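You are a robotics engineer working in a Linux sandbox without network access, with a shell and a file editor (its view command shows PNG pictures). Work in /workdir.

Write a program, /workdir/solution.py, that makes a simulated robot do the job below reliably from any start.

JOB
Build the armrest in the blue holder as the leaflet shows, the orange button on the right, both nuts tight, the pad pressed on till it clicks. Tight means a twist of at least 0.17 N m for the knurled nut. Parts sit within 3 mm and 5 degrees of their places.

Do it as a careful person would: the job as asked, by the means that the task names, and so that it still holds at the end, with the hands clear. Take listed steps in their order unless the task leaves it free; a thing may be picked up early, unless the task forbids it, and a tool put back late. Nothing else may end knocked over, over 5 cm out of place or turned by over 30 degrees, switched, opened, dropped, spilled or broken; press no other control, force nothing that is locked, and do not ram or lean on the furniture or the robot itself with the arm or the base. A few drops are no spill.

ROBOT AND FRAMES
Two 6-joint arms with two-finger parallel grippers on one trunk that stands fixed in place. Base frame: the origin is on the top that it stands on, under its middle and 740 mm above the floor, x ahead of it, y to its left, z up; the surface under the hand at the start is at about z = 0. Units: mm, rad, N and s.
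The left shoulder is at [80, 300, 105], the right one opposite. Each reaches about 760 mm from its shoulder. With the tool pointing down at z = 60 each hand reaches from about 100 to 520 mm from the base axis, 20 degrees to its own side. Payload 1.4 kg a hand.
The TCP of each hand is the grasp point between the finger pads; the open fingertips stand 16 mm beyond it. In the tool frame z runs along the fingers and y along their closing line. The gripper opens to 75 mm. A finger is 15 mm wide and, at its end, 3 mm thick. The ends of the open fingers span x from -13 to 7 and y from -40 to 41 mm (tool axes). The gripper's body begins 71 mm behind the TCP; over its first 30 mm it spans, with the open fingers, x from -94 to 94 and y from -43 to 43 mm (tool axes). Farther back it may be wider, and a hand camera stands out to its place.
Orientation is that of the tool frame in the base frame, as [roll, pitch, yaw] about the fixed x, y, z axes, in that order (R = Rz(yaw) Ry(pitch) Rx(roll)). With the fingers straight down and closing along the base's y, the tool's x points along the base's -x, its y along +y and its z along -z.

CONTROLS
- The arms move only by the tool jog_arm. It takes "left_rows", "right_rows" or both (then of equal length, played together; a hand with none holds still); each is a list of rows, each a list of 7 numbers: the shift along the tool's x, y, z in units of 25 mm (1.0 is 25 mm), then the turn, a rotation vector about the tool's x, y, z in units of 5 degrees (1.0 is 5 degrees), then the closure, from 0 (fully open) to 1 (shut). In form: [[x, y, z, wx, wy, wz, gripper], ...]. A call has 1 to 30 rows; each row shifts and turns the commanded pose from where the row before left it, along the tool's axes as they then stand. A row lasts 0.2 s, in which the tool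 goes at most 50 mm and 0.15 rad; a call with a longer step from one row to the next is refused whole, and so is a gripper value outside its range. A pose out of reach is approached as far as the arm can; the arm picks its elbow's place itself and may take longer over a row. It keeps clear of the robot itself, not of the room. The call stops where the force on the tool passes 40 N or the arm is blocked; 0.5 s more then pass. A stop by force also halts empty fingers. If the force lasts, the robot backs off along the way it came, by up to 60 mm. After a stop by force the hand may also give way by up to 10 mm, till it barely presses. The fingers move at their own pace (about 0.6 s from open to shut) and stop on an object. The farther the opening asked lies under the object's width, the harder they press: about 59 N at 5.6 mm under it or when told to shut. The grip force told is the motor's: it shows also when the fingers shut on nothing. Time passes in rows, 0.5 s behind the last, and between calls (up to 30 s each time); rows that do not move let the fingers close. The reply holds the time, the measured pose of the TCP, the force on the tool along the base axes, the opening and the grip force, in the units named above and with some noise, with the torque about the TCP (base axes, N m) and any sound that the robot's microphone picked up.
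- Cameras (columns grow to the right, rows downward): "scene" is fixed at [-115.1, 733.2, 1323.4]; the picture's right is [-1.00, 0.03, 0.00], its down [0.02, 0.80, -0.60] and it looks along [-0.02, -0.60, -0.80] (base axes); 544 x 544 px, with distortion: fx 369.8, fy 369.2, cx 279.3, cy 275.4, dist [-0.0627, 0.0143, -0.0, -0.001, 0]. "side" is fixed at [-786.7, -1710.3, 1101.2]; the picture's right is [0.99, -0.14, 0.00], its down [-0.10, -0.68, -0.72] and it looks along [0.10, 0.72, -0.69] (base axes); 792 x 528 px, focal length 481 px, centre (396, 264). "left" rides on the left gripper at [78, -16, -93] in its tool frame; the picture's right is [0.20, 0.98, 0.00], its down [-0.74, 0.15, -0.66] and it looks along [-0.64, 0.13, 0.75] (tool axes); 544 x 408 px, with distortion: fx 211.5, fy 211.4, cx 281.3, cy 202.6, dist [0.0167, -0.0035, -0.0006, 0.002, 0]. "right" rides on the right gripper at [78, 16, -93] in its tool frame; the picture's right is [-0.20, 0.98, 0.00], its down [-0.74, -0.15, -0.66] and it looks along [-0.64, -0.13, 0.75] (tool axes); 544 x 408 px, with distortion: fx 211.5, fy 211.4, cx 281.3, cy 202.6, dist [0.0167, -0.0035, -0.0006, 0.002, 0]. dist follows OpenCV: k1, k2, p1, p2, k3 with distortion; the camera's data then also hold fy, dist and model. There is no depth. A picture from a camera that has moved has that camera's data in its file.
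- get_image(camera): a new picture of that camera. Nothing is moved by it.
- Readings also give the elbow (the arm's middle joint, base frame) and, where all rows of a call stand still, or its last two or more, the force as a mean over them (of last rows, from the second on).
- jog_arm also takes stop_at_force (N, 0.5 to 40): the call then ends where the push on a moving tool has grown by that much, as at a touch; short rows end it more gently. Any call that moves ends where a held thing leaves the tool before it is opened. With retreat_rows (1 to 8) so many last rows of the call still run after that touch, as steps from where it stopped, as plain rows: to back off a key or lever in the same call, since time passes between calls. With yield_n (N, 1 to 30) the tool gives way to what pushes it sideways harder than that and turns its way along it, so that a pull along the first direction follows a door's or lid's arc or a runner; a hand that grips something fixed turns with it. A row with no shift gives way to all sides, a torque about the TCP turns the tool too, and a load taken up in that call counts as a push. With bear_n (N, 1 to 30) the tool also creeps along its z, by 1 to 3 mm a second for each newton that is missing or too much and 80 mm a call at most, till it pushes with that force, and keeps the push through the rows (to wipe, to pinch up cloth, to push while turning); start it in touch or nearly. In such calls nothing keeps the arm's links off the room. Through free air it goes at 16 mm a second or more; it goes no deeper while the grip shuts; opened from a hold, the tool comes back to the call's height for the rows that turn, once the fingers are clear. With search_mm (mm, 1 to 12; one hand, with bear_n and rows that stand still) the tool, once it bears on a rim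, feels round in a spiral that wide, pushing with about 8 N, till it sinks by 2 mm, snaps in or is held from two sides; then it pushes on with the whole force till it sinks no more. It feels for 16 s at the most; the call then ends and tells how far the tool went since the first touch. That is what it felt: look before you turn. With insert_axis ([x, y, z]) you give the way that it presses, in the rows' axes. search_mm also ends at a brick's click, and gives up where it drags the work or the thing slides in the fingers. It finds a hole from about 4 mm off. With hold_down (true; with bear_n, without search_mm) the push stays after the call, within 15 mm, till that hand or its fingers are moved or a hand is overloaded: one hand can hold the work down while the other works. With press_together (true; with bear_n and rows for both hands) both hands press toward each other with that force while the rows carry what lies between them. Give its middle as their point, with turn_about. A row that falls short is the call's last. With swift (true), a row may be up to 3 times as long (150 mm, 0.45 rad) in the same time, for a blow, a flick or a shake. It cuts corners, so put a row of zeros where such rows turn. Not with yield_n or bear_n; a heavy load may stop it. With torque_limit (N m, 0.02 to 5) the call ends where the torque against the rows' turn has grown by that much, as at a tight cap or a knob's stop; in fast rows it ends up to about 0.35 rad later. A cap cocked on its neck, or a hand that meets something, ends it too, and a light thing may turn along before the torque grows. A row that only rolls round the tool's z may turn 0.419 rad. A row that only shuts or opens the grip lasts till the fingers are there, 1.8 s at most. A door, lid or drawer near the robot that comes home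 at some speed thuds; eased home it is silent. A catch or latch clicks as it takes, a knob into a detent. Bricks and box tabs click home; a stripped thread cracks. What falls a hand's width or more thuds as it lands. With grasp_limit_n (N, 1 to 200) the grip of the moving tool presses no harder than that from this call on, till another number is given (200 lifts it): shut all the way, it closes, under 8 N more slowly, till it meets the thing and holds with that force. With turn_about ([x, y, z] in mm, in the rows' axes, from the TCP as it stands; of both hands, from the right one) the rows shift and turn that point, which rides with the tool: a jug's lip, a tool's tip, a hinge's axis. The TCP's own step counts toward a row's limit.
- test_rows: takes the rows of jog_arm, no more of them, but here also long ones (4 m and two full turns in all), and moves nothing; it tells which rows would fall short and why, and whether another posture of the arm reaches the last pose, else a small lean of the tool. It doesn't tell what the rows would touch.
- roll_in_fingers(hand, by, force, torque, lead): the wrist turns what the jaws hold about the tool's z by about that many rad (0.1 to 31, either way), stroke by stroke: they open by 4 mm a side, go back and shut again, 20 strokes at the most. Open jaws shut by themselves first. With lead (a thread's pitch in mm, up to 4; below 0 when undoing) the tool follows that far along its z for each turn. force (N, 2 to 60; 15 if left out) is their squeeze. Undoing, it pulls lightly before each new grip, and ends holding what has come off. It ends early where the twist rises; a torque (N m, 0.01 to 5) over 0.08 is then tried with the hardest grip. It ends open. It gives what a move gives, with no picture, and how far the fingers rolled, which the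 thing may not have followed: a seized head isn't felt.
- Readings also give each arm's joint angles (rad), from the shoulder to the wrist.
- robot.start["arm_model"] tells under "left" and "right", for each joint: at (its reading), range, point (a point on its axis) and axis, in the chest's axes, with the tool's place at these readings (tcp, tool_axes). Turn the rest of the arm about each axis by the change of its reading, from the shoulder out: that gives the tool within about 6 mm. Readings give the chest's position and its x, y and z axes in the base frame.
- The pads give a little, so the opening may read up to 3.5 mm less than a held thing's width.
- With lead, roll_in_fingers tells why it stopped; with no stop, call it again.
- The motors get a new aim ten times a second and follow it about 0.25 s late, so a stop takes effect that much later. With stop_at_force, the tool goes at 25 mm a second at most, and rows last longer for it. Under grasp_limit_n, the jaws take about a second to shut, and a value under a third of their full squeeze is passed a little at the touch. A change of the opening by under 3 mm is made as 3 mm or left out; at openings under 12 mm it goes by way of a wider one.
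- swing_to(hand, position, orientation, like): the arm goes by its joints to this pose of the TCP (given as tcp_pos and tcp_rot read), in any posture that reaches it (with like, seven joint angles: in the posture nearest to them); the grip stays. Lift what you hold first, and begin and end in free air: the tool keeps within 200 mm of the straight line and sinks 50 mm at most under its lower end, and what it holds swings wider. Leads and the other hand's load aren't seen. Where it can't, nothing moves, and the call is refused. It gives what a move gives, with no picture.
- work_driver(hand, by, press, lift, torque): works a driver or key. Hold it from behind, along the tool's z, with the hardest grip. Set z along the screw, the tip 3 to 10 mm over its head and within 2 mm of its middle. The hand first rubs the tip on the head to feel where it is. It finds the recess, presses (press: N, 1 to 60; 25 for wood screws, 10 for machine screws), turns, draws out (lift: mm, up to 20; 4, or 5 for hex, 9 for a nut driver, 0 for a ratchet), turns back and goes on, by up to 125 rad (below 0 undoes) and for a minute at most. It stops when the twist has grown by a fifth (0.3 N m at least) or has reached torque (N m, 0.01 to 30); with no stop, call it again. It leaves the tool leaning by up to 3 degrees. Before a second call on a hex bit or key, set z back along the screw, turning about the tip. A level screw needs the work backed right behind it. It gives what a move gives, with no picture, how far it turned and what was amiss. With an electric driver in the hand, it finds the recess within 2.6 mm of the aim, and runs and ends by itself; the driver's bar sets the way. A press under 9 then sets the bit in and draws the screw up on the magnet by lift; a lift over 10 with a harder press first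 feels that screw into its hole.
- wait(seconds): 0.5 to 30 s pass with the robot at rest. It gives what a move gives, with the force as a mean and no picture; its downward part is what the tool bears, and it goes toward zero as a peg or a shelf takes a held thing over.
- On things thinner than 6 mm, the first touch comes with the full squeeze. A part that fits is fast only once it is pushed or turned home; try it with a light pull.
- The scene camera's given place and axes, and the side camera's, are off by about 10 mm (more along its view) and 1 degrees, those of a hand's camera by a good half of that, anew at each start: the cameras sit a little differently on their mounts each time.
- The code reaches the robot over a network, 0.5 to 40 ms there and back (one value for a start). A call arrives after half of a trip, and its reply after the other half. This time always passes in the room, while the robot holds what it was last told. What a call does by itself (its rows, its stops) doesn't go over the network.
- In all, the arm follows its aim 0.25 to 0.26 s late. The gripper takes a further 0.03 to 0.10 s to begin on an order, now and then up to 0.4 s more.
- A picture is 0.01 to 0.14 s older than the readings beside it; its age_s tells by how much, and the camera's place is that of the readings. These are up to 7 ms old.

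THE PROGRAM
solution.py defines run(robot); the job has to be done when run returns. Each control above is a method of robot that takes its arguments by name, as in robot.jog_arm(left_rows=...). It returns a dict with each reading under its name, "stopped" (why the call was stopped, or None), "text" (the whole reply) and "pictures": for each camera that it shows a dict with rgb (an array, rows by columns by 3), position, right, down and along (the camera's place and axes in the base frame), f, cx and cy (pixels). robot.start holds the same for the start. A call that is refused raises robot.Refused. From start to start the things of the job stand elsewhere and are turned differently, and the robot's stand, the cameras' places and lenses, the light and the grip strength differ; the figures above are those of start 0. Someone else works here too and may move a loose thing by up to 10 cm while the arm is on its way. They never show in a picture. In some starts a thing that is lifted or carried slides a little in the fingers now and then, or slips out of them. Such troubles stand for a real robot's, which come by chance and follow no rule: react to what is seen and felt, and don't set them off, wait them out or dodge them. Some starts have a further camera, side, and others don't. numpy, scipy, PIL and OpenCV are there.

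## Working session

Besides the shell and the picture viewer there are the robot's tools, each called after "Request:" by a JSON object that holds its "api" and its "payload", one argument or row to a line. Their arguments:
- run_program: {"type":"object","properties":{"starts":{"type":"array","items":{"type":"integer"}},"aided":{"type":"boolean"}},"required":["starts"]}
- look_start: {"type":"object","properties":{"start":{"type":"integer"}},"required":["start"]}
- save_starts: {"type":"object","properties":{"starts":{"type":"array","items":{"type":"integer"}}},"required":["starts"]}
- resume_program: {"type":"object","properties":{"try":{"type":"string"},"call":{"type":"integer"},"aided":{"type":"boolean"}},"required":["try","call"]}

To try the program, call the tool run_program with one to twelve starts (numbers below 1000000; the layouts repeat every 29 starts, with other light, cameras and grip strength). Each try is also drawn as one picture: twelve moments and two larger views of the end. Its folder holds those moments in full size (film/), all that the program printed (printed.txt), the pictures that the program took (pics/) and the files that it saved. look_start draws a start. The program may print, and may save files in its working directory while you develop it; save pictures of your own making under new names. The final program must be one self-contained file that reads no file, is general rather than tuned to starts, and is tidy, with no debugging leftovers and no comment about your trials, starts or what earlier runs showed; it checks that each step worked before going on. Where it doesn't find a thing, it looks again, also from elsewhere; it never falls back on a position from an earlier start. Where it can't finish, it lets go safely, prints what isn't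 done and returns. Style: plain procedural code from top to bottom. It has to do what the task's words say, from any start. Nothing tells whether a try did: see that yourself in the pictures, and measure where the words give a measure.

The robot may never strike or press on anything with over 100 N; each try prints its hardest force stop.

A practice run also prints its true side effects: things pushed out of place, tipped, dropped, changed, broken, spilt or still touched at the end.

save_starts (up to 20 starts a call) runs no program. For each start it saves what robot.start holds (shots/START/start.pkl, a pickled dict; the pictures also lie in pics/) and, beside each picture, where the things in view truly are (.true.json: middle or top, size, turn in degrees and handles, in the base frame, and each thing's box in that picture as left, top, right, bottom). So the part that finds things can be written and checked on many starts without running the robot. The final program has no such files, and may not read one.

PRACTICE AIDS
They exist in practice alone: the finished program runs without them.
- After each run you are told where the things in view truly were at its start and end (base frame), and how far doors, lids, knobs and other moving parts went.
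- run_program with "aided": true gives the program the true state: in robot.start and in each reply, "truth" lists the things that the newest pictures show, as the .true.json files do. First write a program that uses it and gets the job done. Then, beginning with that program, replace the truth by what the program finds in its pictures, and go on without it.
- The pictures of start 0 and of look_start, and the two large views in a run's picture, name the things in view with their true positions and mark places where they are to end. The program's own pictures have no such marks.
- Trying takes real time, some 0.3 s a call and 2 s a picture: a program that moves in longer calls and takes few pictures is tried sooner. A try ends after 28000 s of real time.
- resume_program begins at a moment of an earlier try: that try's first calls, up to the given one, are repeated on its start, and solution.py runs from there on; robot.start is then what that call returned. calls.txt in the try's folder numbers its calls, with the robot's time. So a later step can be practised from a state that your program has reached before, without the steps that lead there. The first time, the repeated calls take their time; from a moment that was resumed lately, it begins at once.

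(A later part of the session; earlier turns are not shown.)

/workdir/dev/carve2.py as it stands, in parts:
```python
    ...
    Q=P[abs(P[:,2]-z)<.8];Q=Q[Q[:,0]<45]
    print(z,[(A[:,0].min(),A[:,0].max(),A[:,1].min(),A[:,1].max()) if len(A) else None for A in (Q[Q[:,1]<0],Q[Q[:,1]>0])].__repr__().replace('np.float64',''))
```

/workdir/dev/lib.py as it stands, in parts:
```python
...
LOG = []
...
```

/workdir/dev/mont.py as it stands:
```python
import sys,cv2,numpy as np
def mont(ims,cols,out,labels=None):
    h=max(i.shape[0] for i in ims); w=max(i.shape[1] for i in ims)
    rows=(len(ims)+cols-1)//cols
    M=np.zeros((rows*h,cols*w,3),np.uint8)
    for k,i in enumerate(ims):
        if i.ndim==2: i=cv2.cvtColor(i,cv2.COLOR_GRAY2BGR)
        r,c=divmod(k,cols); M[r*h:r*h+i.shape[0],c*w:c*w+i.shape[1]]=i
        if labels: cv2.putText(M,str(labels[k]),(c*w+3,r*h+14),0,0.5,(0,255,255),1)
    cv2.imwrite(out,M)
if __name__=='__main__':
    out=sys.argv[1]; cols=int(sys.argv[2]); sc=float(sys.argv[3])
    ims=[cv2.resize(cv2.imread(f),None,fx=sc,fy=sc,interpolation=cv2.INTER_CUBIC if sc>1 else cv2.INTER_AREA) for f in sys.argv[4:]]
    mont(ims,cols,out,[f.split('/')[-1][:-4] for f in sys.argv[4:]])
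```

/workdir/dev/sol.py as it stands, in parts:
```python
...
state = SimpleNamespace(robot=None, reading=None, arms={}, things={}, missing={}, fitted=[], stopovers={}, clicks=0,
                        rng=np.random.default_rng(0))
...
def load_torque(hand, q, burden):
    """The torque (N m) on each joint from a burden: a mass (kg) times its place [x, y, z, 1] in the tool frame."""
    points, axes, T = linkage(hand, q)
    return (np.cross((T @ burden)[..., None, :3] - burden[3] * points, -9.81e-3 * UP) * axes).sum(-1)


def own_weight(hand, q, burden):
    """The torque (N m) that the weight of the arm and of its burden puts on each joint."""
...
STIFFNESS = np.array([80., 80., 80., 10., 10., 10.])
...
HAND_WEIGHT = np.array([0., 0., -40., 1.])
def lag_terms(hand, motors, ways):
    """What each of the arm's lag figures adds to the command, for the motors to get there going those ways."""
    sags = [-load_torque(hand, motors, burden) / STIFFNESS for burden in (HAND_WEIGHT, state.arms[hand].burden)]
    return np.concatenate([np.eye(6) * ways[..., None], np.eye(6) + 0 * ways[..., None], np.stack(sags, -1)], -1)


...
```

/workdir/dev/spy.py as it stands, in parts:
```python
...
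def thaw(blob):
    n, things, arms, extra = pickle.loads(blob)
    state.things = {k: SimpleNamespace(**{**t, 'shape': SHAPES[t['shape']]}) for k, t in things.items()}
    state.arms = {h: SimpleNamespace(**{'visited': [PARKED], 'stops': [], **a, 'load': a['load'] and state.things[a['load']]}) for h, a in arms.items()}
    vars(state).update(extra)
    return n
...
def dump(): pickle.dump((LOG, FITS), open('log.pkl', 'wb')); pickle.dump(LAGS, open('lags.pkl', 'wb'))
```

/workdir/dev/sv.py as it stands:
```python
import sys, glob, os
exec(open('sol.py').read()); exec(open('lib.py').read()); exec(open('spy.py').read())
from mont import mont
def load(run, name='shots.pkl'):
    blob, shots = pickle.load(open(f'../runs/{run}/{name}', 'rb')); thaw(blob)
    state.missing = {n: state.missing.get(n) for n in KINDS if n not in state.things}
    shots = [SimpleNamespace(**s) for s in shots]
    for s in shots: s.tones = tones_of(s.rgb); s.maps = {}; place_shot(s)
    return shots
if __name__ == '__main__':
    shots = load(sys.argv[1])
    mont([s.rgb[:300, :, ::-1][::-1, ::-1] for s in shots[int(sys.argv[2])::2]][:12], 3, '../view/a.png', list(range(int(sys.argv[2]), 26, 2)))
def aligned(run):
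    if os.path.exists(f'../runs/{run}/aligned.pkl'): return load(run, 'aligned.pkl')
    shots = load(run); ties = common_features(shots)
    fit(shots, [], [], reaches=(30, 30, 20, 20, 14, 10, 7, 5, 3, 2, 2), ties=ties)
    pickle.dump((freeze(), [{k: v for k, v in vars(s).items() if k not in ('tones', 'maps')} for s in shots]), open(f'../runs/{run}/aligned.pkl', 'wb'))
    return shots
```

```bash
cd /workdir && for s in 151 154 156; do echo "=== $s"; grep -n -B8 -A1 -E "Trying|SHORT|STOP" runs/043_start$s/log.txt | cut -c1-150 | grep -v "^--" | tail -75; done | head -230
```

```text
=== 151
79-  guide button [ -0.6   0.7 -13.6  -0.1  -0.7   0. ] [[0.83, 0.88], [0.81, 0.84]] 284
80-  guide button [-0.6  0.6 -3.8 -0.1 -0.1  0.3] [[0.54, 0.88], [0.81, 0.85]] 287
81-  seated button [ 0.49 -0.35 -0.3 ] [  0.88 224.65]
82-== checkpoint button call 292 t 514.8 cpu 154
83-  spring     160  | [120 -94   6] y-103 t0 c0.70 s0.61 m0.43 | [120 -94   6] y41 t90 c0.68 s0.37 m0.22
84-  inspect spring right 3 [120.04 -93.93   5.85] 0 False 0.61
85-move spring left 3.4 10.8 None [-0.64  0.   -0.77]
86-  pick spring [ 0.39 59.96] [ 0.09 -0.24  0.14  0.    0.   -0.01] 305
87:Trying again: the spring is not where it was.
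88-  spring     166  | [122 -94   6] y29 t0 c0.59 s0.69 m0.40 | [122 -94   6] y47 t90 c0.55 s0.46 m0.21
135-  in hand 0.82 [ 0.47  0.33 -0.29 -0.11  0.11 -0.15] 401
136-  guide cover [  0.4  -0.1 -37.5   0.   -0.7  -0.9] [[0.59, 0.95], [0.76, 0.82]] 401
137-  in hand 0.82 [ 0.32  0.01 -0.37 -0.    0.02  0.05] 404
138-  guide cover [ -0.8  -0.2 -39.4  -0.1  -1.   -0.2] [[0.59, 0.95], [0.75, 0.81]] 404
139-  in hand 0.82 [ 0.28 -0.09 -0.33  0.02  0.01  0.09] 407
140-  guide cover [  0.3  -1.5 -30.5   0.3  -1.8  -0.4] [[0.61, 0.94], [0.74, 0.81]] 407
141-  in hand 0.8 [ 0.4   1.57 -0.23  0.01  0.04 -1.63] 410
142-  guide cover [ -5.3  -0.  -23.3   0.8  -1.1   0.6] [[0.62, 0.89], [0.63, 0.82]] 410
143:Trying again: the cover does not go onto the column.
144-  in hand 0.79 [ 1.79 -0.27  1.23  0.53  1.42 -0.4 ] 412
175-  in hand 0.81 [-0.04  0.58 -0.18 -1.4  -0.1   1.81] 483
176-  guide cover [  2.    0.4 -39.6   1.1  -1.1  -0.7] [[0.71, 0.6], [0.75, 0.84]] 483
177-  in hand 0.82 [-0.35  0.24 -0.23 -0.27 -0.19  0.08] 486
178-  guide cover [  0.8  -0.4 -39.6   0.9  -2.8  -0.2] [[0.62, 0.91], [0.76, 0.85]] 486
179-  in hand 0.81 [-0.33  0.35 -0.55 -0.1  -0.17  0.12] 489
180-  guide cover [ -0.1  -0.3 -39.2   1.2  -3.1  -0.5] [[0.57, 0.92], [0.76, 0.83]] 489
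181-  in hand 0.58 [-0.56 -0.54 -2.15  1.93  0.29 -2.16] 492
182-  guide cover [ -6.1   0.5 -39.    1.7   4.2   0.3] [[0.71, 0.65], [0.75, 0.84]] 492
183:Trying again: the cover cannot be lined up.
184-  in hand 0.82 [ 0.25  0.25  0.63  0.56 -0.11 -1.26] 494
279-  stroke 5.06 0.11 21.2 [280.04 274.82 226.3 ] 824
280-  stroke 5.24 0.12 21.4 [280.02 274.8  226.12] 828
281-  stroke 5.42 0.11 21.8 [280.28 275.11 225.94] 833
282-  stroke 5.6 0.15 21.8 [280.76 275.71 225.76] 837
283-  stroke 5.78 0.11 21.6 [280.65 275.58 225.58] 841
284-  stroke 5.96 0.16 21.4 [280.73 275.67 225.4 ] 845
285-  stroke 6.14 0.27 21.2 [281.32 276.42 225.22] 849
286-  stroke 6.16 0.68 21.2 [280.89 277.73 225.22] 853
287:   SHORT 854 out of reach, approached as far as the arm can: row 1 (row 1: the arm can't take that pose from this posture; short by 0.0 mm and 0.0
288-== checkpoint second nut call 857 t 1503.5 cpu 260
299-  guide pad [ -1.4   1.  -17.    0.6  -0.4  -0.1] [[0.84, 0.96], [0.9, 0.84]] 885
300-  guide pad [ -0.   -0.3 -17.9   0.4  -0.5  -0.3] [[0.84, 0.96], [0.91, 0.89]] 888
301-  guide pad [-0.6 -1.3 -5.9  1.2 -1.5 -0.1] [[0.74, 0.85], [0.88, 0.91]] 891
302-  guide pad [-0.3 -0.2 -0.1  0.5 -0.6 -0.1] [[0.83, 0.92], [0.95, 0.94]] 894
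303-  seated pad [-0.11  0.47 -2.45] [  0.92 844.93]
304-== checkpoint pad_loose call 899 t 1560.5 cpu 273
305-  press 0 [1.1, 6.5, 5.0] [ 1.53  2.15 -0.67] 0
306-  press 12 [0.4, 2.2, 12.8] [-0.15  1.21 -4.37] 0
307:   STOP 909 stopped in row 5 (right hand): the arm was blocked (hand on something outside); the commanded pose is now the measured one
308-   SOUND 909 heard: snap
=== 154
22-  guide bracket [ -2.9   2.3 -35.1  -0.8   0.2   0.3] [[0.78, 0.74], [0.0, 0.77]] 133
23-  guide bracket [ -0.8  -0.1 -35.   -1.3  -0.4   0.1] [[0.81, 0.72], [0.0, 0.77]] 136
24-  guide bracket [ -0.4  -0.2 -35.   -1.3  -0.4   0.1] [[0.82, 0.72], [0.0, 0.77]] 139
25-  guide bracket [ -0.5  -0.5 -28.6   0.1   0.2  -0.4] [[0.79, 0.78], [0.0, 0.79]] 142
26-  guide bracket [ -0.7   0.2 -28.6   0.2   0.2  -0.4] [[0.8, 0.78], [0.0, 0.77]] 145
27-  guide bracket [  1.5   1.  -35.4   0.5   0.3  -0.2] [[0.83, 0.76], [0.0, 0.77]] 148
28-  guide bracket [  0.7   0.5 -35.4   0.4   0.6   0.1] [[0.82, 0.76], [0.0, 0.78]] 151
29-  guide bracket [ -3.8  -0.6 -28.1  -0.4   0.2   0.5] [[0.81, 0.77], [0.0, 0.77]] 154
30:Trying again: the bracket does not go onto the holder.
31-  in hand 0.82 [ 0.08 -0.05 -0.14  0.   -0.22  0.02] 156
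154-  guide cover [ -2.8  -2.7 -46.1   0.6   0.1   0.1] [[0.81, 0.76], [0.0, 0.91]] 488
155-  guide cover [  0.9  -2.6 -42.2   0.9  -1.2  -0.5] [[0.84, 0.96], [0.0, 0.9]] 491
156-  guide cover [ -3.   -4.  -35.1   1.4  -0.4   0. ] [[0.82, 0.91], [0.0, 0.91]] 494
157-  guide cover [ -3.7  -3.2 -36.6   1.2  -0.5   0.1] [[0.83, 0.92], [0.0, 0.9]] 497
158-  guide cover [ -2.1  -3.4 -41.5   0.5  -0.2  -0. ] [[0.82, 0.96], [0.0, 0.9]] 500
159-  guide cover [ -0.9  -1.6 -41.8   0.8  -0.4  -0.1] [[0.83, 0.97], [0.0, 0.9]] 503
160-  guide cover [  0.9   0.4 -41.1   1.3  -0.8  -0.1] [[0.83, 0.96], [0.0, 0.9]] 506
161-  guide cover [ -1.7  -2.8 -29.5   1.4  -0.7  -0. ] [[0.83, 0.94], [0.0, 0.9]] 509
162:Trying again: the cover does not go onto the column.
163-  in hand 0.83 [-0.01 -0.02 -0.05 -0.03 -0.02  0.06] 511
205-  stroke 5.5 0.1 21.3 [274.77  19.78 225.3 ] 662
206-  stroke 5.81 0.12 21.6 [274.78  19.6  224.99] 666
207-  stroke 6.11 0.56 21.6 [274.75  20.25 224.69] 670
208-  stroke 6.15 0.49 21.3 [272.78  20.01 224.69] 674
209-== checkpoint first nut call 677 t 1148.9 cpu 229
210-  second nut 233  | [234 -51   5] y51 t0 c0.66 s0.86 m0.57 | [234 -52   3] y147 t36L c0.54 s0.45 m0.20 | [231 -49  11] y-141 t90 c0.49 s0.33 m0.14
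211-  inspect second nut right 3 [233.69 -51.11   4.95] 0 False 0.86
212-move second nut left 8.1 21.8 None [-0.64  0.   -0.77]
213:Trying again: no free way for the left arm.
214-  second nut 251  | [233 -51   5] y93 t0 c0.65 s0.85 m0.55 | [233 -53   7] y-148 t35L c0.61 s0.42 m0.22 | [233 -51  11] y60 t90 c0.54 s0.42 m0.19
249-  stroke 4.67 0.12 21.3 [275.96 168.22 226.77] 814
250-  stroke 4.89 0.11 21.3 [276.26 168.33 226.55] 818
251-  stroke 5.11 0.13 21.9 [276.62 168.47 226.33] 822
252-  stroke 5.33 0.12 21.3 [276.46 168.41 226.11] 826
253-  stroke 5.56 0.11 21.6 [276.45 168.41 225.88] 830
254-  stroke 5.78 0.1 21.6 [276.24 168.32 225.66] 834
255-  stroke 6.0 0.13 21.3 [276.24 168.33 225.44] 838
256-  stroke 6.22 0.41 21.9 [277.7  168.92 225.44] 842
257:   SHORT 843 out of reach, approached as far as the arm can: row 1 (row 1: the arm can't take that pose from this posture; short by 0.0 mm and 0.0
258-  stroke 6.25 0.66 21.3 [277.67 169.96 225.44] 847
259:   SHORT 848 out of reach, approached as far as the arm can: row 1 (row 1: the arm can't take that pose from this posture; short by 0.0 mm and 0.0
260-== checkpoint second nut call 851 t 1551.9 cpu 282
274-  guide pad [-2.6 -3.5 -8.6  0.9 -0.6  0.3] [[0.91, 0.85], [0.0, 0.87]] 890
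275-  guide pad [ -2.6  -4.8 -24.1  -0.3  -0.4   0.1] [[0.9, 0.98], [0.0, 0.89]] 893
276-  guide pad [  0.8  -0.6 -11.3   1.9  -1.7  -0.1] [[0.91, 0.86], [0.0, 0.87]] 896
277-  guide pad [ -2.4  -3.2 -17.    0.4  -0.2   0.1] [[0.9, 0.96], [0.0, 0.9]] 899
278-  guide pad [ -2.6  -2.3 -15.9   0.6  -0.2   0.2] [[0.92, 0.96], [0.0, 0.9]] 902
279-  guide pad [ -0.   -2.7 -17.8   0.1  -0.6  -0.2] [[0.91, 0.95], [0.0, 0.9]] 905
280-  guide pad [ -1.5  -0.8 -17.2   0.6  -0.2   0.2] [[0.91, 0.96], [0.0, 0.89]] 908
281-  guide pad [-3.6 -4.1 -9.4  0.6 -0.2  0.2] [[0.91, 0.86], [0.0, 0.87]] 911
282:Trying again: the pad does not go onto the cover.
283-  in hand 0.91 [-0.02  0.08  0.03 -0.07  0.01 -0.01] 913
293-  guide pad [ -0.2  -0.4 -21.7  -1.7   0.6   0.1] [[0.9, 0.95], [0.0, 0.94]] 946
294-  guide pad [  0.6   1.3 -15.3  -0.8   0.1   0.2] [[0.91, 0.86], [0.0, 0.95]] 949
295-  guide pad [ -0.3  -0.2 -16.3  -1.1   0.4   0.3] [[0.91, 0.9], [0.0, 0.94]] 952
296-  guide pad [ -0.6  -2.3 -12.1  -1.1   0.4   0.1] [[0.91, 0.83], [0.0, 0.95]] 955
297-  guide pad [ -1.4  -1.5 -23.3  -2.1   0.9   0.3] [[0.9, 0.98], [0.0, 0.92]] 958
298-  guide pad [  1.2  -0.3 -17.6  -1.1  -0.1  -0.1] [[0.9, 0.92], [0.0, 0.95]] 961
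299-  guide pad [ -0.    0.3 -17.4  -0.9   0.1   0.1] [[0.91, 0.93], [0.0, 0.94]] 964
300-  guide pad [ -2.2  -2.1 -12.   -0.8   0.6   0.2] [[0.92, 0.84], [0.0, 0.94]] 967
301:Trying again: the pad does not go onto the cover.
302-  in hand 0.91 [-0.01  0.    0.01  0.01  0.01  0.04] 969
=== 156
36-  guide bracket [ -2.    0.7 -28.4  -0.5   0.1   0. ] [[0.86, 0.83], [0.82, 0.71]] 177
37-  guide bracket [ -1.2   0.4 -16.7   0.   -0.1   0. ] [[0.88, 0.85], [0.81, 0.68]] 180
38-  guide bracket [ -2.8   0.8 -13.5   1.    0.8  -0.1] [[0.88, 0.85], [0.69, 0.67]] 183
39-  guide bracket [ -3.    2.5 -13.3   0.8   1.2  -0.1] [[0.72, 0.8], [0.78, 0.69]] 186
40-  guide bracket [ -1.7   0.1 -35.3  -0.1   1.3  -0.3] [[0.87, 0.79], [0.86, 0.73]] 189
41-  guide bracket [  1.   -1.7 -34.   -0.5   0.9  -0.1] [[0.88, 0.86], [0.89, 0.72]] 192
42-  guide bracket [  0.5  -0.9 -34.4  -0.4   0.9  -0. ] [[0.86, 0.86], [0.89, 0.72]] 195
43-  guide bracket [ -4.    1.9 -29.5  -0.6   0.8  -0.1] [[0.88, 0.85], [0.86, 0.72]] 198
44:Trying again: the bracket does not go onto the holder.
45-  in hand 0.87 [-0.01 -0.07 -0.13  0.02 -0.06 -0.  ] 200
119-  guide button [ -1.1  -1.3 -20.1  -0.8   0.3  -0. ] [[0.93, 0.89], [0.82, 0.91]] 402
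120-  guide button [ -2.9  -3.7 -27.4  -1.2   0.8   0.1] [[0.92, 0.92], [0.82, 0.88]] 405
121-  guide button [ -1.1  -2.2 -26.4  -0.8   0.5  -0. ] [[0.91, 0.92], [0.81, 0.88]] 408
122-  guide button [ -0.4   0.2 -25.5  -0.3   0.2   0.2] [[0.89, 0.92], [0.83, 0.88]] 411
123-  guide button [ -1.8  -1.8 -20.6  -0.4   0.5   0. ] [[0.93, 0.91], [0.82, 0.85]] 414
124-  guide button [ -3.2  -2.7 -27.   -0.4   0.6   0.1] [[0.9, 0.93], [0.84, 0.88]] 417
125-  guide button [ -0.5  -0.8 -25.9  -0.2  -0.1   0.5] [[0.9, 0.92], [0.82, 0.88]] 420
126-  guide button [ -2.5  -2.5 -21.3   0.    0.5  -0.3] [[0.92, 0.91], [0.82, 0.86]] 423
127:Trying again: the button does not go onto the column.
128-  in hand 0.92 [ 0.48  0.05 -0.68 -0.04  0.19 -0.03] 425
174-  guide cover [  0.7   1.7 -12.6  -0.1   0.4  -0.2] [[0.8, 0.94], [0.0, 0.83]] 552
175-  guide cover [ 0.6 -0.4  0.  -0.1  0.2  0.1] [[0.78, 0.78], [0.62, 0.84]] 555
176-  seated cover [-0.4  -0.24 -1.07] [  0.78 494.27]
177-== checkpoint cover call 560 t 891.2 cpu 236
178-  first nut  239  | [ 218 -255   11] y-89 t37L c0.54 s0.82 m0.37 | [ 218 -256    6] y-68 t0 c0.51 s0.44 m0.22 | [ 219 -253   11] y67 t90 c0.43 s0.
179-  inspect first nut right 3 [ 217.82 -255.37   10.74] 37 True 0.82
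180-move first nut right 10.2 21.8 None [ 0.82  0.   -0.57]
181-  pick first nut [  0.13 135.03] [-8.9   4.64  2.31 -1.16  1.1  -1.18] 570
182:Trying again: the first nut is not where it was.
183-  first nut  245 
184:Trying again: the first nut is not where it was.
185-  first nut  247  | [ 186 -188    6] y-29 t0 c0.61 s0.75 m0.46
```

```bash
cd /workdir && export OPENBLAS_NUM_THREADS=1; grep -v "^    \|^  File" runs/043_start148/log.txt | tail -12 | cut -c1-200; cat dev/j.py; cd dev; python j.py 043_start148 528 536; python j.py 043_start154 486 512;  python j.py 043_start156 398 424
```

```text
== checkpoint cover call 517 t 862.2 cpu 280
  first nut  283  | [149   8   4] y-115 t0 c0.59 s0.85 m0.50 | [152   8   4] y-116 t35L c0.51 s0.47 m0.20 | [149   9  11] y55 t90 c0.52 s0.40 m0.17
  inspect first nut left 3 [149.13   7.95   3.59] 0 False 0.85
move first nut right 8.4 21.8 None [-0.64  0.   -0.77]
  pick first nut [  0.93 110.9 ] [-1.84  3.71  1.95 -0.11  0.07 -0.15] 527
  pick first nut [  0.87 128.18] [-2.82  3.57  2.48 -0.1   0.08 -0.01] 529
  width 21.7 [-0.41  0.72 -0.79 -0.    0.01 -0.  ]
  in hand 0.89 [ 0.62 -0.26 -0.41 -0.06 -0.65  0.05] 534
== checkpoint first nut_held call 534 t 908.3 cpu 290
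  in hand 0.0 [0. 0. 0. 0. 0. 0.] 536
Traceback (most recent call last):
numpy.linalg.LinAlgError: SVD did not converge
"""j.py RUNDIR a b: joint readings of the moves a..b"""
import pickle, sys
L,F=pickle.load(open(f'../runs/{sys.argv[1]}/log.pkl','rb')); a,b=map(int,sys.argv[2:4])
for x in L:
    if a<=x['n']<=b and x['name']!='get_image':
        r=x['r']; h='left' if 'left_rows' in x['kw'] or x['kw'].get('hand')=='left' else 'right'; o={'left':'right','right':'left'}[h]
        print(x['n'],x['name'][:3],h[0],len(x['kw'].get(h+'_rows',[])),r['t'],r[h+'_joint angles'],r[h+'_tcp_pos'],r[h+'_ft_force'],r[h+'_width'],'|',r[o+'_joint angles'][:5],'LEAN'*('leant' in r['text']),'STOP'*bool(r['stopped']))
528 jog r 6 903.0 [1.154, -0.176, 0.0, 2.47, 0.14, 1.222, -0.335] [149.8, 8.7, 41.7] [2.4, -1.0, 3.6] 39.7 | [-1.019, -0.56, 0.0, 1.719, 1.292]  
530 jog r 4 904.3 [1.171, -0.133, 0.0, 2.477, 0.075, 1.229, -0.323] [147.8, 16.9, 34.0] [2.6, -0.7, 2.7] 39.7 | [-1.019, -0.56, 0.0, 1.717, 1.292]  
531 jog r 3 905.4 [1.168, -0.134, 0.0, 2.477, 0.084, 1.227, -0.332] [148.1, 15.5, 33.5] [0.1, 0.4, -0.5] 39.7 | [-1.019, -0.56, 0.0, 1.717, 1.292]  
532 jog r 1 906.4 [1.169, -0.134, 0.0, 2.477, 0.084, 1.227, -0.337] [148.2, 15.6, 33.6] [-0.6, 0.7, 0.8] 21.7 | [-1.019, -0.56, 0.0, 1.717, 1.292]  
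533 jog r 7 908.3 [1.166, -0.211, 0.0, 2.375, 0.26, 1.225, -0.34] [148.9, 15.4, 71.3] [-0.3, 0.7, -4.8] 21.7 | [-1.019, -0.56, 0.0, 1.717, 1.292]  
535 jog r 20 913.2 [1.122, 0.609, 0.0, 0.367, 1.403, 1.585, 0.113] [263.8, 129.0, 304.6] [-1.9, -4.2, -3.7] 21.7 | [-1.019, -0.56, 0.0, 1.716, 1.292]  
486 jog r 4 804.5 [0.967, 0.454, 0.0, 0.749, 1.295, 1.143, -0.391] [271.0, 101.1, 276.1] [-7.3, -7.2, -9.1] 46.7 | [1.751, -0.915, 0.0, 2.525, 0.785]  
489 jog r 5 806.2 [0.97, 0.456, 0.0, 0.757, 1.3, 1.136, -0.389] [267.8, 101.0, 272.3] [2.5, 3.3, 4.6] 46.7 | [1.751, -0.915, 0.0, 2.525, 0.785]  
492 jog r 4 807.8 [0.97, 0.449, 0.0, 0.794, 1.267, 1.157, -0.387] [272.2, 102.0, 266.6] [6.9, 7.7, 6.9] 46.7 | [1.751, -0.915, 0.0, 2.527, 0.785]  
495 jog r 5 809.5 [0.97, 0.445, 0.0, 0.796, 1.267, 1.155, -0.389] [272.2, 101.6, 267.8] [2.2, 3.1, 0.8] 46.7 | [1.751, -0.915, 0.0, 2.527, 0.785]  
498 jog r 4 811.0 [0.97, 0.435, 0.0, 0.798, 1.262, 1.15, -0.387] [270.7, 101.2, 272.6] [6.3, 7.0, 6.4] 46.7 | [1.751, -0.915, 0.0, 2.527, 0.785]  
501 jog r 4 812.5 [0.97, 0.435, 0.0, 0.796, 1.272, 1.15, -0.389] [269.7, 99.3, 272.0] [-1.1, -0.2, -3.0] 46.7 | [1.751, -0.915, 0.0, 2.527, 0.785]  
504 jog r 3 813.8 [0.97, 0.435, 0.0, 0.794, 1.285, 1.15, -0.389] [268.0, 97.7, 271.1] [-3.6, -3.8, -8.5] 46.7 | [1.751, -0.915, 0.0, 2.527, 0.785]  
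507 jog r 6 815.7 [0.972, 0.422, 0.0, 0.862, 1.227, 1.15, -0.387] [270.7, 101.2, 260.8] [6.1, 8.8, 7.1] 46.7 | [1.751, -0.915, 0.0, 2.527, 0.785]  
510 jog r 4 817.2 [0.967, 0.449, 0.0, 0.759, 1.293, 1.141, -0.393] [270.0, 99.9, 275.8] [-6.4, -5.2, -9.1] 46.7 | [1.751, -0.915, 0.0, 2.527, 0.785]  
512 jog l 30 825.3 [-0.998, -0.555, 0.0, 1.707, 1.356, 1.599, 0.026] [158.0, 458.8, 264.2] [0.8, -1.1, 3.0] 28.6 | [0.967, 0.449, 0.0, 0.756, 1.295]  
400 jog r 3 698.3 [0.777, -0.129, 0.0, 1.557, 1.066, 1.269, -0.4] [273.3, -44.3, 246.9] [3.3, 2.8, 5.7] 26.2 | [1.253, -0.869, 0.0, 2.712, -0.428]  
403 jog r 3 699.6 [0.775, -0.115, 0.0, 1.518, 1.082, 1.267, -0.401] [275.4, -42.5, 254.0] [-5.0, -2.4, -5.8] 26.2 | [1.253, -0.869, 0.0, 2.714, -0.428]  
406 jog r 4 701.1 [0.78, -0.113, 0.0, 1.515, 1.096, 1.271, -0.401] [272.8, -43.1, 253.0] [-0.8, -0.9, -2.5] 26.2 | [1.253, -0.869, 0.0, 2.714, -0.428]  
409 jog r 3 702.4 [0.78, -0.113, 0.0, 1.515, 1.105, 1.276, -0.4] [272.2, -45.0, 252.1] [-2.1, -2.8, -4.8] 26.2 | [1.253, -0.869, 0.0, 2.714, -0.428]  
412 jog r 6 704.3 [0.782, -0.113, 0.0, 1.539, 1.077, 1.271, -0.405] [273.7, -42.5, 246.9] [0.8, 1.0, 6.9] 26.2 | [1.255, -0.869, 0.0, 2.714, -0.428]  
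415 jog r 3 705.6 [0.777, -0.101, 0.0, 1.503, 1.101, 1.271, -0.407] [275.7, -42.7, 253.3] [-4.2, -2.9, -5.4] 26.2 | [1.255, -0.869, 0.0, 2.714, -0.428]  
418 jog r 4 707.1 [0.777, -0.103, 0.0, 1.501, 1.115, 1.272, -0.396] [273.4, -44.5, 252.3] [-1.6, -0.1, -3.7] 26.2 | [1.255, -0.869, 0.0, 2.714, -0.428]  
421 jog r 6 709.0 [0.78, -0.103, 0.0, 1.524, 1.089, 1.269, -0.414] [274.7, -41.9, 247.7] [0.2, -0.2, 3.1] 26.2 | [1.255, -0.869, 0.0, 2.716, -0.428]  
424 jog r 3 710.3 [0.775, -0.096, 0.0, 1.501, 1.107, 1.265, -0.415] [275.7, -42.3, 252.0] [-3.3, -2.4, -5.8] 26.2 | [1.255, -0.869, 0.0, 2.716, -0.428]  
```

```bash
cd /workdir/dev && export OPENBLAS_NUM_THREADS=1 && cat > t.py <<'E'
from sv import *
np.set_printoptions(precision=2,suppress=True,linewidth=200)
thaw(open('../runs/043_start154/ck_survey.pkl','rb').read())
P={k:[[] for _ in range(6)] for k in ('same','opp','same2')}; R=[[] for _ in range(6)]
for d in sorted(glob.glob('../runs/04[13]_*')):
    L=pickle.load(open(d+'/lags.pkl','rb')); last={}; sd=[[] for _ in range(6)]
    for x in L:
        h=x['hand']; state.arms[h].burden=x['burden']
        T=lag_terms(h,x['motors'],x['ways']); res=x['command']-x['motors']-T@x['lag']
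        for j in range(6):
            w=x['ways'][j]
            if w==0 or x['moved'][j]*w<.001: continue
            small=abs(x['moved']).max()<.06
            if small:
                sd[j].append(res[j]); R[j].append((res[j]*w,abs(x['moved'][j])))
                for key,k in (('same',(h,j,w)),('opp',(h,j,-w))):
                    if k in last and abs(last[k][0]-x['motors']).max()<.15 and last[k][2]==x['load']:
                        lr=last[k][1]-(T*0+lag_terms(h,x['motors'],np.full(6,k[2])))[j]@x['lag']
                        P[key][j].append((lr,res[j]))
            last[h,j,w]=(x['motors'],(x['command']-x['motors'])[j],x['load'])
    print(d[-12:],np.array([np.std(s) for s in sd])*1000, L[-1]['lag'][:6]*1000)
for key in ('same','opp'):
    print(key,[(len(p),round(np.corrcoef(np.array(p).T)[0,1],2),round(np.polyfit(*np.array(p).T,1)[0],2)) for p in P[key]])
for j in range(6):
    r=np.array(R[j]); print(j,[ (round(r[(r[:,1]>a)&(r[:,1]<=b),0].mean()*1000,1),round(r[(r[:,1]>a)&(r[:,1]<=b),0].std()*1000,1)) for a,b in ((0,.005),(.005,.01),(.01,.02),(.02,.06))])
E
python t.py 2>&1 | sed 's/np.float64//g'
```

```text
041_start146 [3.06 7.18 4.68 6.35 4.27 4.08] [ 6.3  15.59 18.1  14.31 17.73 14.92]
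041_start147 [2.06 6.22 6.04 6.14 3.7  3.96] [ 6.31 11.66 18.06 17.61 18.17 12.33]
041_start148 [1.31 7.57 7.26 6.01 4.27 1.58] [ 4.88 13.28 20.46 15.13 16.03 16.97]
041_start149 [3.06 6.24 5.43 4.77 4.23 3.63] [ 6.51 15.43 18.27 19.09 16.3  15.51]
041_start151 [2.62 7.32 6.93 4.72 3.19 3.13] [ 4.33 12.36 16.67 13.97 14.48 16.12]
041_start152 [ 4.39  7.8  12.82  6.95  3.99  4.64] [ 3.58 12.21 19.03 18.27 13.44 16.55]
043_start148 [2.94 6.56 9.27 5.74 3.26 3.13] [ 4.32 14.83 19.08 19.47 16.22 15.16]
043_start151 [2.45 5.93 7.   6.33 4.25 4.97] [ 6.22 17.86 18.58 22.1  13.94 11.54]
043_start153 [2.62 6.13 5.89 5.32 4.78 4.07] [ 6.96 16.6  17.94 19.5  15.73 13.89]
043_start154 [2.87 7.91 7.77 5.64 4.1  4.48] [ 4.51 20.34 20.52 22.33 12.57 11.53]
043_start155 [3.18 6.03 6.4  4.95 4.4  4.94] [ 6.48  8.35 15.61 19.3  13.46 14.74]
043_start156 [ 4.02  7.69 10.03  6.8   4.72  5.13] [ 9.53 16.27 17.99 16.61 10.73 11.16]
same [(187, (0.28), (0.36)), (217, (0.67), (0.78)), (299, (0.26), (0.28)), (435, (0.13), (0.16)), (343, (0.26), (0.37)), (352, (-0.19), (-0.25))]
opp [(111, (0.35), (0.23)), (88, (-0.53), (-0.57)), (219, (0.27), (0.28)), (327, (-0.02), (-0.02)), (346, (-0.08), (-0.1)), (321, (0.03), (0.05))]
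0 [((-0.1), (2.9)), ((0.3), (4.0)), ((-0.4), (3.4)), ((0.0), (2.6))]
1 [((7.4), (5.0)), ((3.0), (4.5)), ((2.7), (6.3)), ((2.8), (6.6))]
2 [((8.4), (6.1)), ((4.9), (4.9)), ((0.3), (5.2)), ((-0.1), (9.6))]
3 [((4.5), (3.8)), ((1.4), (4.3)), ((-3.1), (5.4)), ((0.6), (6.6))]
4 [((1.5), (3.6)), ((0.3), (4.0)), ((-1.6), (4.5)), ((-1.7), (4.3))]
5 [((-0.1), (2.6)), ((-1.4), (3.3)), ((-3.2), (4.1)), ((-3.9), (5.5))]
```

```bash
cd /workdir/dev && export OPENBLAS_NUM_THREADS=1 && cat > t.py <<'E'
from sv import *
np.set_printoptions(precision=2,suppress=True,linewidth=200)
thaw(open('../runs/043_start154/ck_survey.pkl','rb').read())
rows=[]
for di,d in enumerate(sorted(glob.glob('../runs/04[13]_*'))):
    L=pickle.load(open(d+'/lags.pkl','rb')); LOG,_=pickle.load(open(d+'/log.pkl','rb')); byn={x['n']:x for x in LOG}
    hist={}
    for x in L:
        h=x['hand']; state.arms[h].burden=x['burden']
        T=lag_terms(h,x['motors'],x['ways']); res=x['command']-x['motors']-T@x['lag']
        g=own_weight(h,x['motors'],x['burden']); sag=-load_torque(h,x['motors'],HAND_WEIGHT)/STIFFNESS; sl=-load_torque(h,x['motors'],x['burden'])/STIFFNESS
        nr=len(byn[x['n']]['kw'].get(h+'_rows',[]))
        for j in range(6):
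            w=x['ways'][j]
            if w==0: continue
            rows.append((di*2+(h=='left'),j,w,(x['command']-x['motors'])[j],res[j],abs(g[j]),sag[j],sl[j],(x['moved'][j]+res[j])*w,x['moved'][j]*w,nr,x['motors'][j],g[j]))
R=np.array(rows); np.save('lagrows.npy',R)
for j in range(6):
    r=R[(R[:,1]==j)&(R[:,9]>.001)]
    G=np.unique(r[:,0]); one=(r[:,0][:,None]==G)*1.
    base=np.c_[one,one*r[:,2:3],r[:,6],r[:,7]]
    def f(*extra):
        A=np.column_stack([base,*extra]); c=np.linalg.lstsq(A,r[:,3],rcond=None)[0]; e=r[:,3]-A@c
        return round(e.std()*1000,2), round(e[r[:,10]<8].std()*1000,2), c[len(base.T):]*1000
    w=r[:,2]
    print(j,len(r),'kal',round(r[:,4].std()*1000,2),'base',f()[:2],'load',f(w*r[:,5]),'size',f(w*np.exp(-r[:,8].clip(0)/.01),w*np.exp(-r[:,8].clip(0)/.04)),'rows',f(w*(r[:,10]<8)))
E
python t.py 2>&1 | sed 's/np.float64//g'
```

```text
0 2830 kal 4.8 base ((4.67), (4.01)) load ((4.64), (3.98), array([-8.11])) size ((4.59), (3.83), array([-6.53,  5.07])) rows ((4.67), (4.01), array([0.29]))
1 2820 kal 7.54 base ((7.97), (8.39)) load ((4.75), (4.74), array([2.2])) size ((7.69), (7.9), array([-17.86,  13.43])) rows ((7.55), (7.75), array([5.45]))
2 3035 kal 7.07 base ((7.08), (7.47)) load ((7.03), (7.42), array([1.72])) size ((6.93), (7.36), array([-7.18, -1.12])) rows ((7.07), (7.45), array([-0.74]))
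3 3183 kal 7.0 base ((7.2), (6.83)) load ((6.95), (6.63), array([5.])) size ((6.51), (6.73), array([-0.91, -9.64])) rows ((7.19), (6.82), array([-0.8]))
4 3017 kal 6.18 base ((6.24), (5.43)) load ((5.56), (4.51), array([17.96])) size ((5.88), (5.26), array([-0.5 , -6.28])) rows ((6.24), (5.43), array([0.06]))
5 3101 kal 6.23 base ((6.62), (5.52)) load ((6.58), (5.49), array([-36.5])) size ((5.55), (4.61), array([  6.1 , -14.51])) rows ((6.18), (4.73), array([-4.97]))
```

```bash
cd /workdir/dev && export OPENBLAS_NUM_THREADS=1 && cat > t2.py <<'E'
import numpy as np
from PIL import Image, ImageDraw
np.set_printoptions(precision=2,suppress=True,linewidth=200)
R=np.load('lagrows.npy')
im=Image.new('RGB',(1600,1080),'white'); D=ImageDraw.Draw(im)
for j in range(6):
    r=R[(R[:,1]==j)&(R[:,9]>.001)]
    G=np.unique(r[:,0]); one=(r[:,0][:,None]==G)*1.; w=r[:,2]
    A=np.c_[one,one*r[:,2:3],r[:,6],r[:,7],w*r[:,5]*(j not in (0,5))]; c=np.linalg.lstsq(A,r[:,3],rcond=None)[0]; e=r[:,3]-A@c
    print(j,c[-3:],'f0',c[len(G):2*len(G)].mean()*1000,c[len(G):2*len(G)].std()*1000,'bias',c[:len(G)].mean()*1000,c[:len(G)].std()*1000)
    for k,(x,lo,hi,y) in enumerate(((np.log10(r[:,8].clip(.001)),-3,0,e*w),(r[:,12],r[:,12].min(),r[:,12].max()+1e-6,e*w),(r[:,11],r[:,11].min(),r[:,11].max(),e),(r[:,10],0,31,e*w))):
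        D.line([(k*400,j*180+90),(k*400+395,j*180+90)],fill='gray')
        for xi,yi,wi,n in zip(x,y,w,r[:,10]):
            u=k*400+(xi-lo)/(hi-lo)*395+(np.random.rand()*8 if k==3 else 0); v=j*180+90-np.clip(yi*3000,-88,88)
            D.point((u,v),fill='red' if wi>0 else 'blue'); D.point((u+1,v),fill='red' if wi>0 else 'blue')
im.save('../view/a.png')
E
python t2.py
```

```text
0 [-0.19 -0.72  0.  ] f0 6.059365323374286 1.6474881991897872 bias -0.6842893870507579 2.7336995553730454
1 [0.13 1.07 0.  ] f0 3.523486730172059 0.7955822759269481 bias 2.245401678262475 1.4792606187978166
2 [0.08 1.   0.  ] f0 7.965980204305695 1.1699042464026528 bias -1.6469614226022322 2.9799340065039894
3 [0.01 1.04 0.01] f0 14.048245557871638 1.2470110003283235 bias 1.8348897187582334 2.3593318534028995
4 [0.05 1.1  0.02] f0 12.6587070021891 1.6841399608971697 bias -0.8199582010944848 2.0685521784911853
5 [0.07 1.14 0.  ] f0 15.82748534080691 1.4522190735715703 bias -0.011153812855311238 2.121075201519537
```

View /workdir/view/a.png

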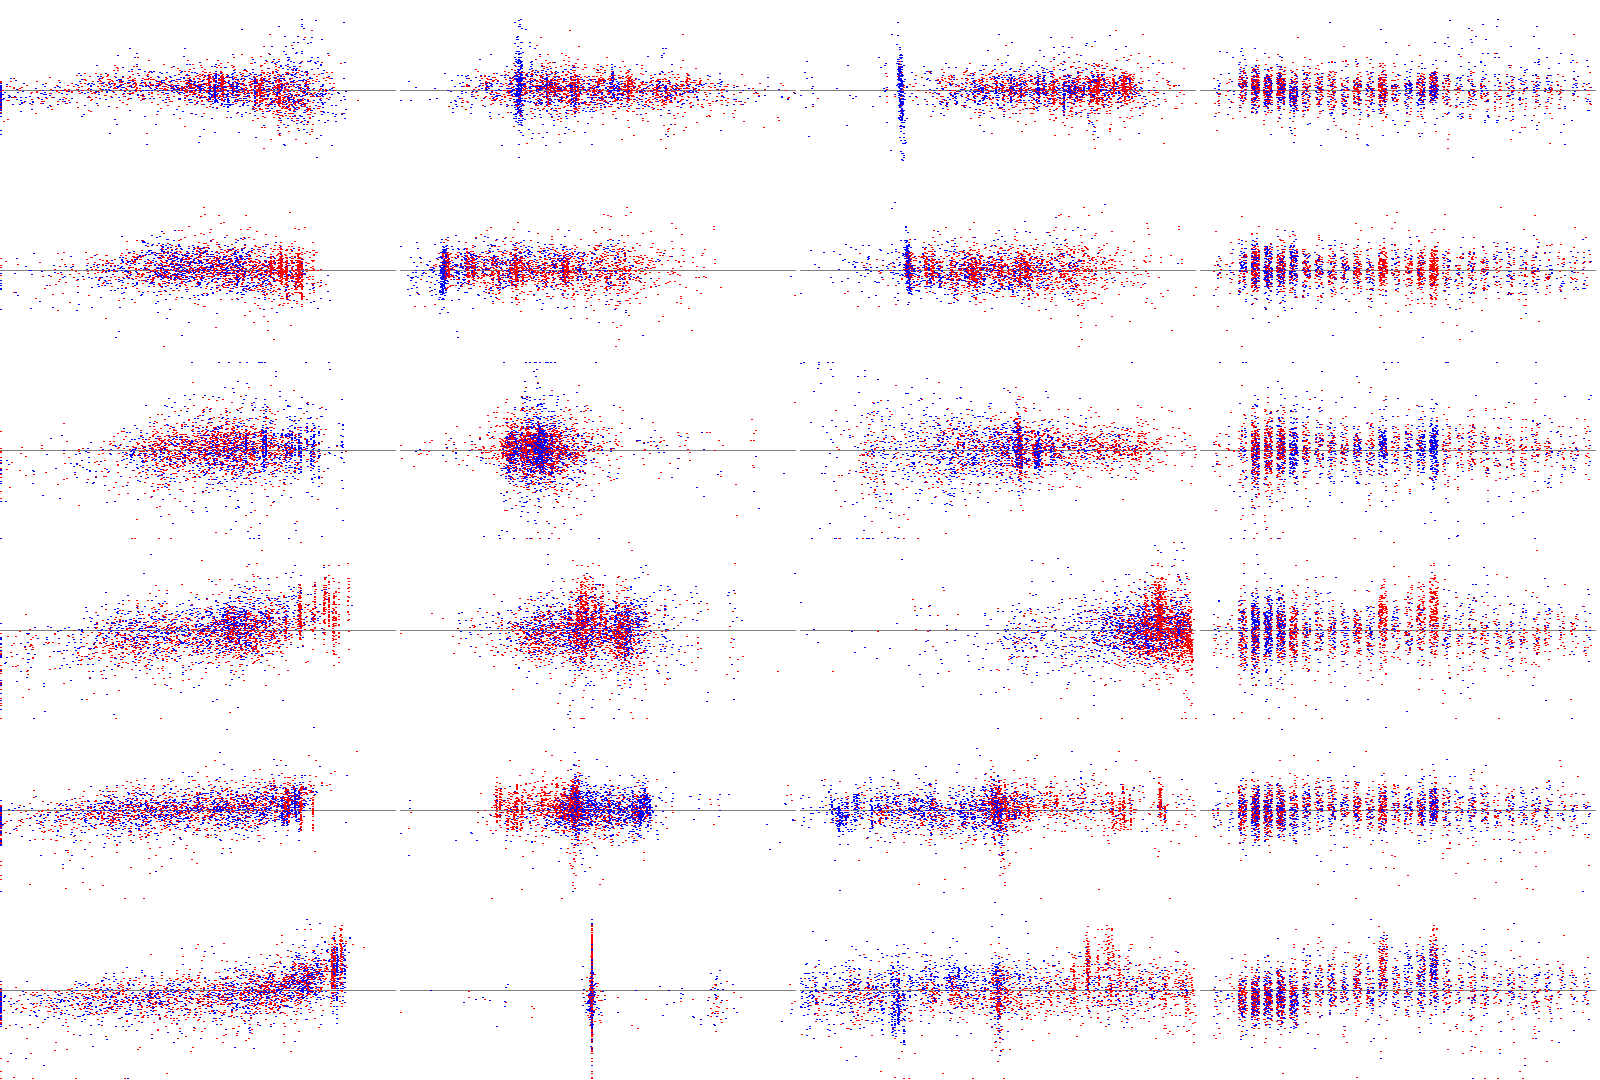

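```bash
cd /workdir/dev && export OPENBLAS_NUM_THREADS=1 && cat > t.py <<'E'
from sv import *
from scipy.optimize import least_squares
np.set_printoptions(precision=3,suppress=True,linewidth=200)
thaw(open('../runs/043_start154/ck_survey.pkl','rb').read())
D=[]
for di,d in enumerate(sorted(glob.glob('../runs/04[13]_*'))):
    for x in pickle.load(open(d+'/lags.pkl','rb')):
        h=x['hand']; q=x['motors']; state.arms[h].burden=x['burden']
        res=x['command']-q-lag_terms(h,q,x['ways'])@x['lag']
        D.append(dict(g=di*2+(h=='left'),w=x['ways'],y=x['command']-q,own=own_weight(h,q,np.zeros(4)),load=load_torque(h,q,x['burden']),hw=load_torque(h,q,HAND_WEIGHT),
            hx=load_torque(h,q,np.array([50.,0,0,0])),hz=load_torque(h,q,np.array([0.,0,50,0])),moved=x['moved'],want=x['moved']+res,old=res,q=q))
A={k:np.array([d[k] for d in D]) for k in D[0]}; pickle.dump(A,open('lagA.pkl','wb'))
E
python t.py; cat > t2.py <<'E'
import numpy as np, pickle
from scipy.optimize import least_squares
np.set_printoptions(precision=3,suppress=True,linewidth=200)
A=pickle.load(open('lagA.pkl','rb')); K=np.array([80,80,80,10,10,10.])
ok=(A['w']!=0)&(A['moved']*A['w']>.001)&(A['q'][:,2:3]>.55); small=(abs(A['moved']).max(1)<.06)[:,None]
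def resid(p,j,out=False):
    m=ok[:,j]; g=A['g'][m]; w=A['w'][m,j]; one=(g[:,None]==np.unique(g))*1.
    tau=A['own'][m,j]+A['load'][m,j]+p[0]*A['hw'][m,j]+p[1]*A['hx'][m,j]+p[2]*A['hz'][m,j]
    X=np.c_[one,one*w[:,None],-A['hw'][m,j]/K[j],-A['hx'][m,j]/K[j],-A['load'][m,j]/K[j],w*abs(tau)/K[j],A['want'][m,j]]
    c=np.linalg.lstsq(X,A['y'][m,j],rcond=None)[0]; e=A['y'][m,j]-X@c; n=len(one.T)
    return (e,c[-5:],c[n:2*n].mean(),c[n:2*n].std(),c[:n].mean(),e[small[m,0]].std(),A['old'][m,j][small[m,0]].std()) if out else e
for p in (np.zeros(3),least_squares(lambda p:np.concatenate([resid(p,j) for j in range(1,5)]),np.zeros(3),loss='soft_l1',f_scale=.005).x):
    print(p)
    for j in range(6): r=resid(p,j,True); print(j,r[1],np.array(r[2:])*1000)
E
python t2.py
```

```text
[0. 0. 0.]
0 [-0.482  2.237 -0.224 -0.875 -0.008] [ 7.614  1.614 -0.728  3.655  3.336]
1 [ 0.123  0.024  1.08   0.174 -0.011] [4.415 0.771 2.213 4.301 7.147]
2 [ 0.094 -0.201  1.024  0.135  0.013] [ 7.22   1.16  -0.43   7.747  8.215]
3 [ 0.012 -0.006  1.016  0.055  0.037] [10.917  1.178  0.96   6.425  6.027]
4 [ 0.035 -0.018  1.121  0.163  0.031] [11.151  1.713 -0.982  4.15   4.248]
5 [ 0.011  0.012  1.096 -0.04   0.036] [11.556  1.523  0.081  3.585  4.418]
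[ 0.567 -0.408 -1.573]
0 [-0.482  2.262 -0.206 -0.688 -0.008] [ 7.577  1.611 -0.729  3.649  3.336]
1 [ 0.12   0.032  1.073  0.148 -0.012] [3.644 0.766 2.067 4.306 7.147]
2 [ 0.096 -0.201  1.019  0.117  0.012] [ 6.438  1.156 -0.36   7.757  8.215]
3 [ 0.012 -0.006  1.016  0.046  0.036] [10.925  1.178  0.96   6.427  6.027]
4 [ 0.035 -0.023  1.123  0.186  0.032] [11.174  1.758 -0.952  4.147  4.248]
5 [ 0.011  0.013  1.095 -0.036  0.036] [11.576  1.522  0.081  3.582  4.418]
```

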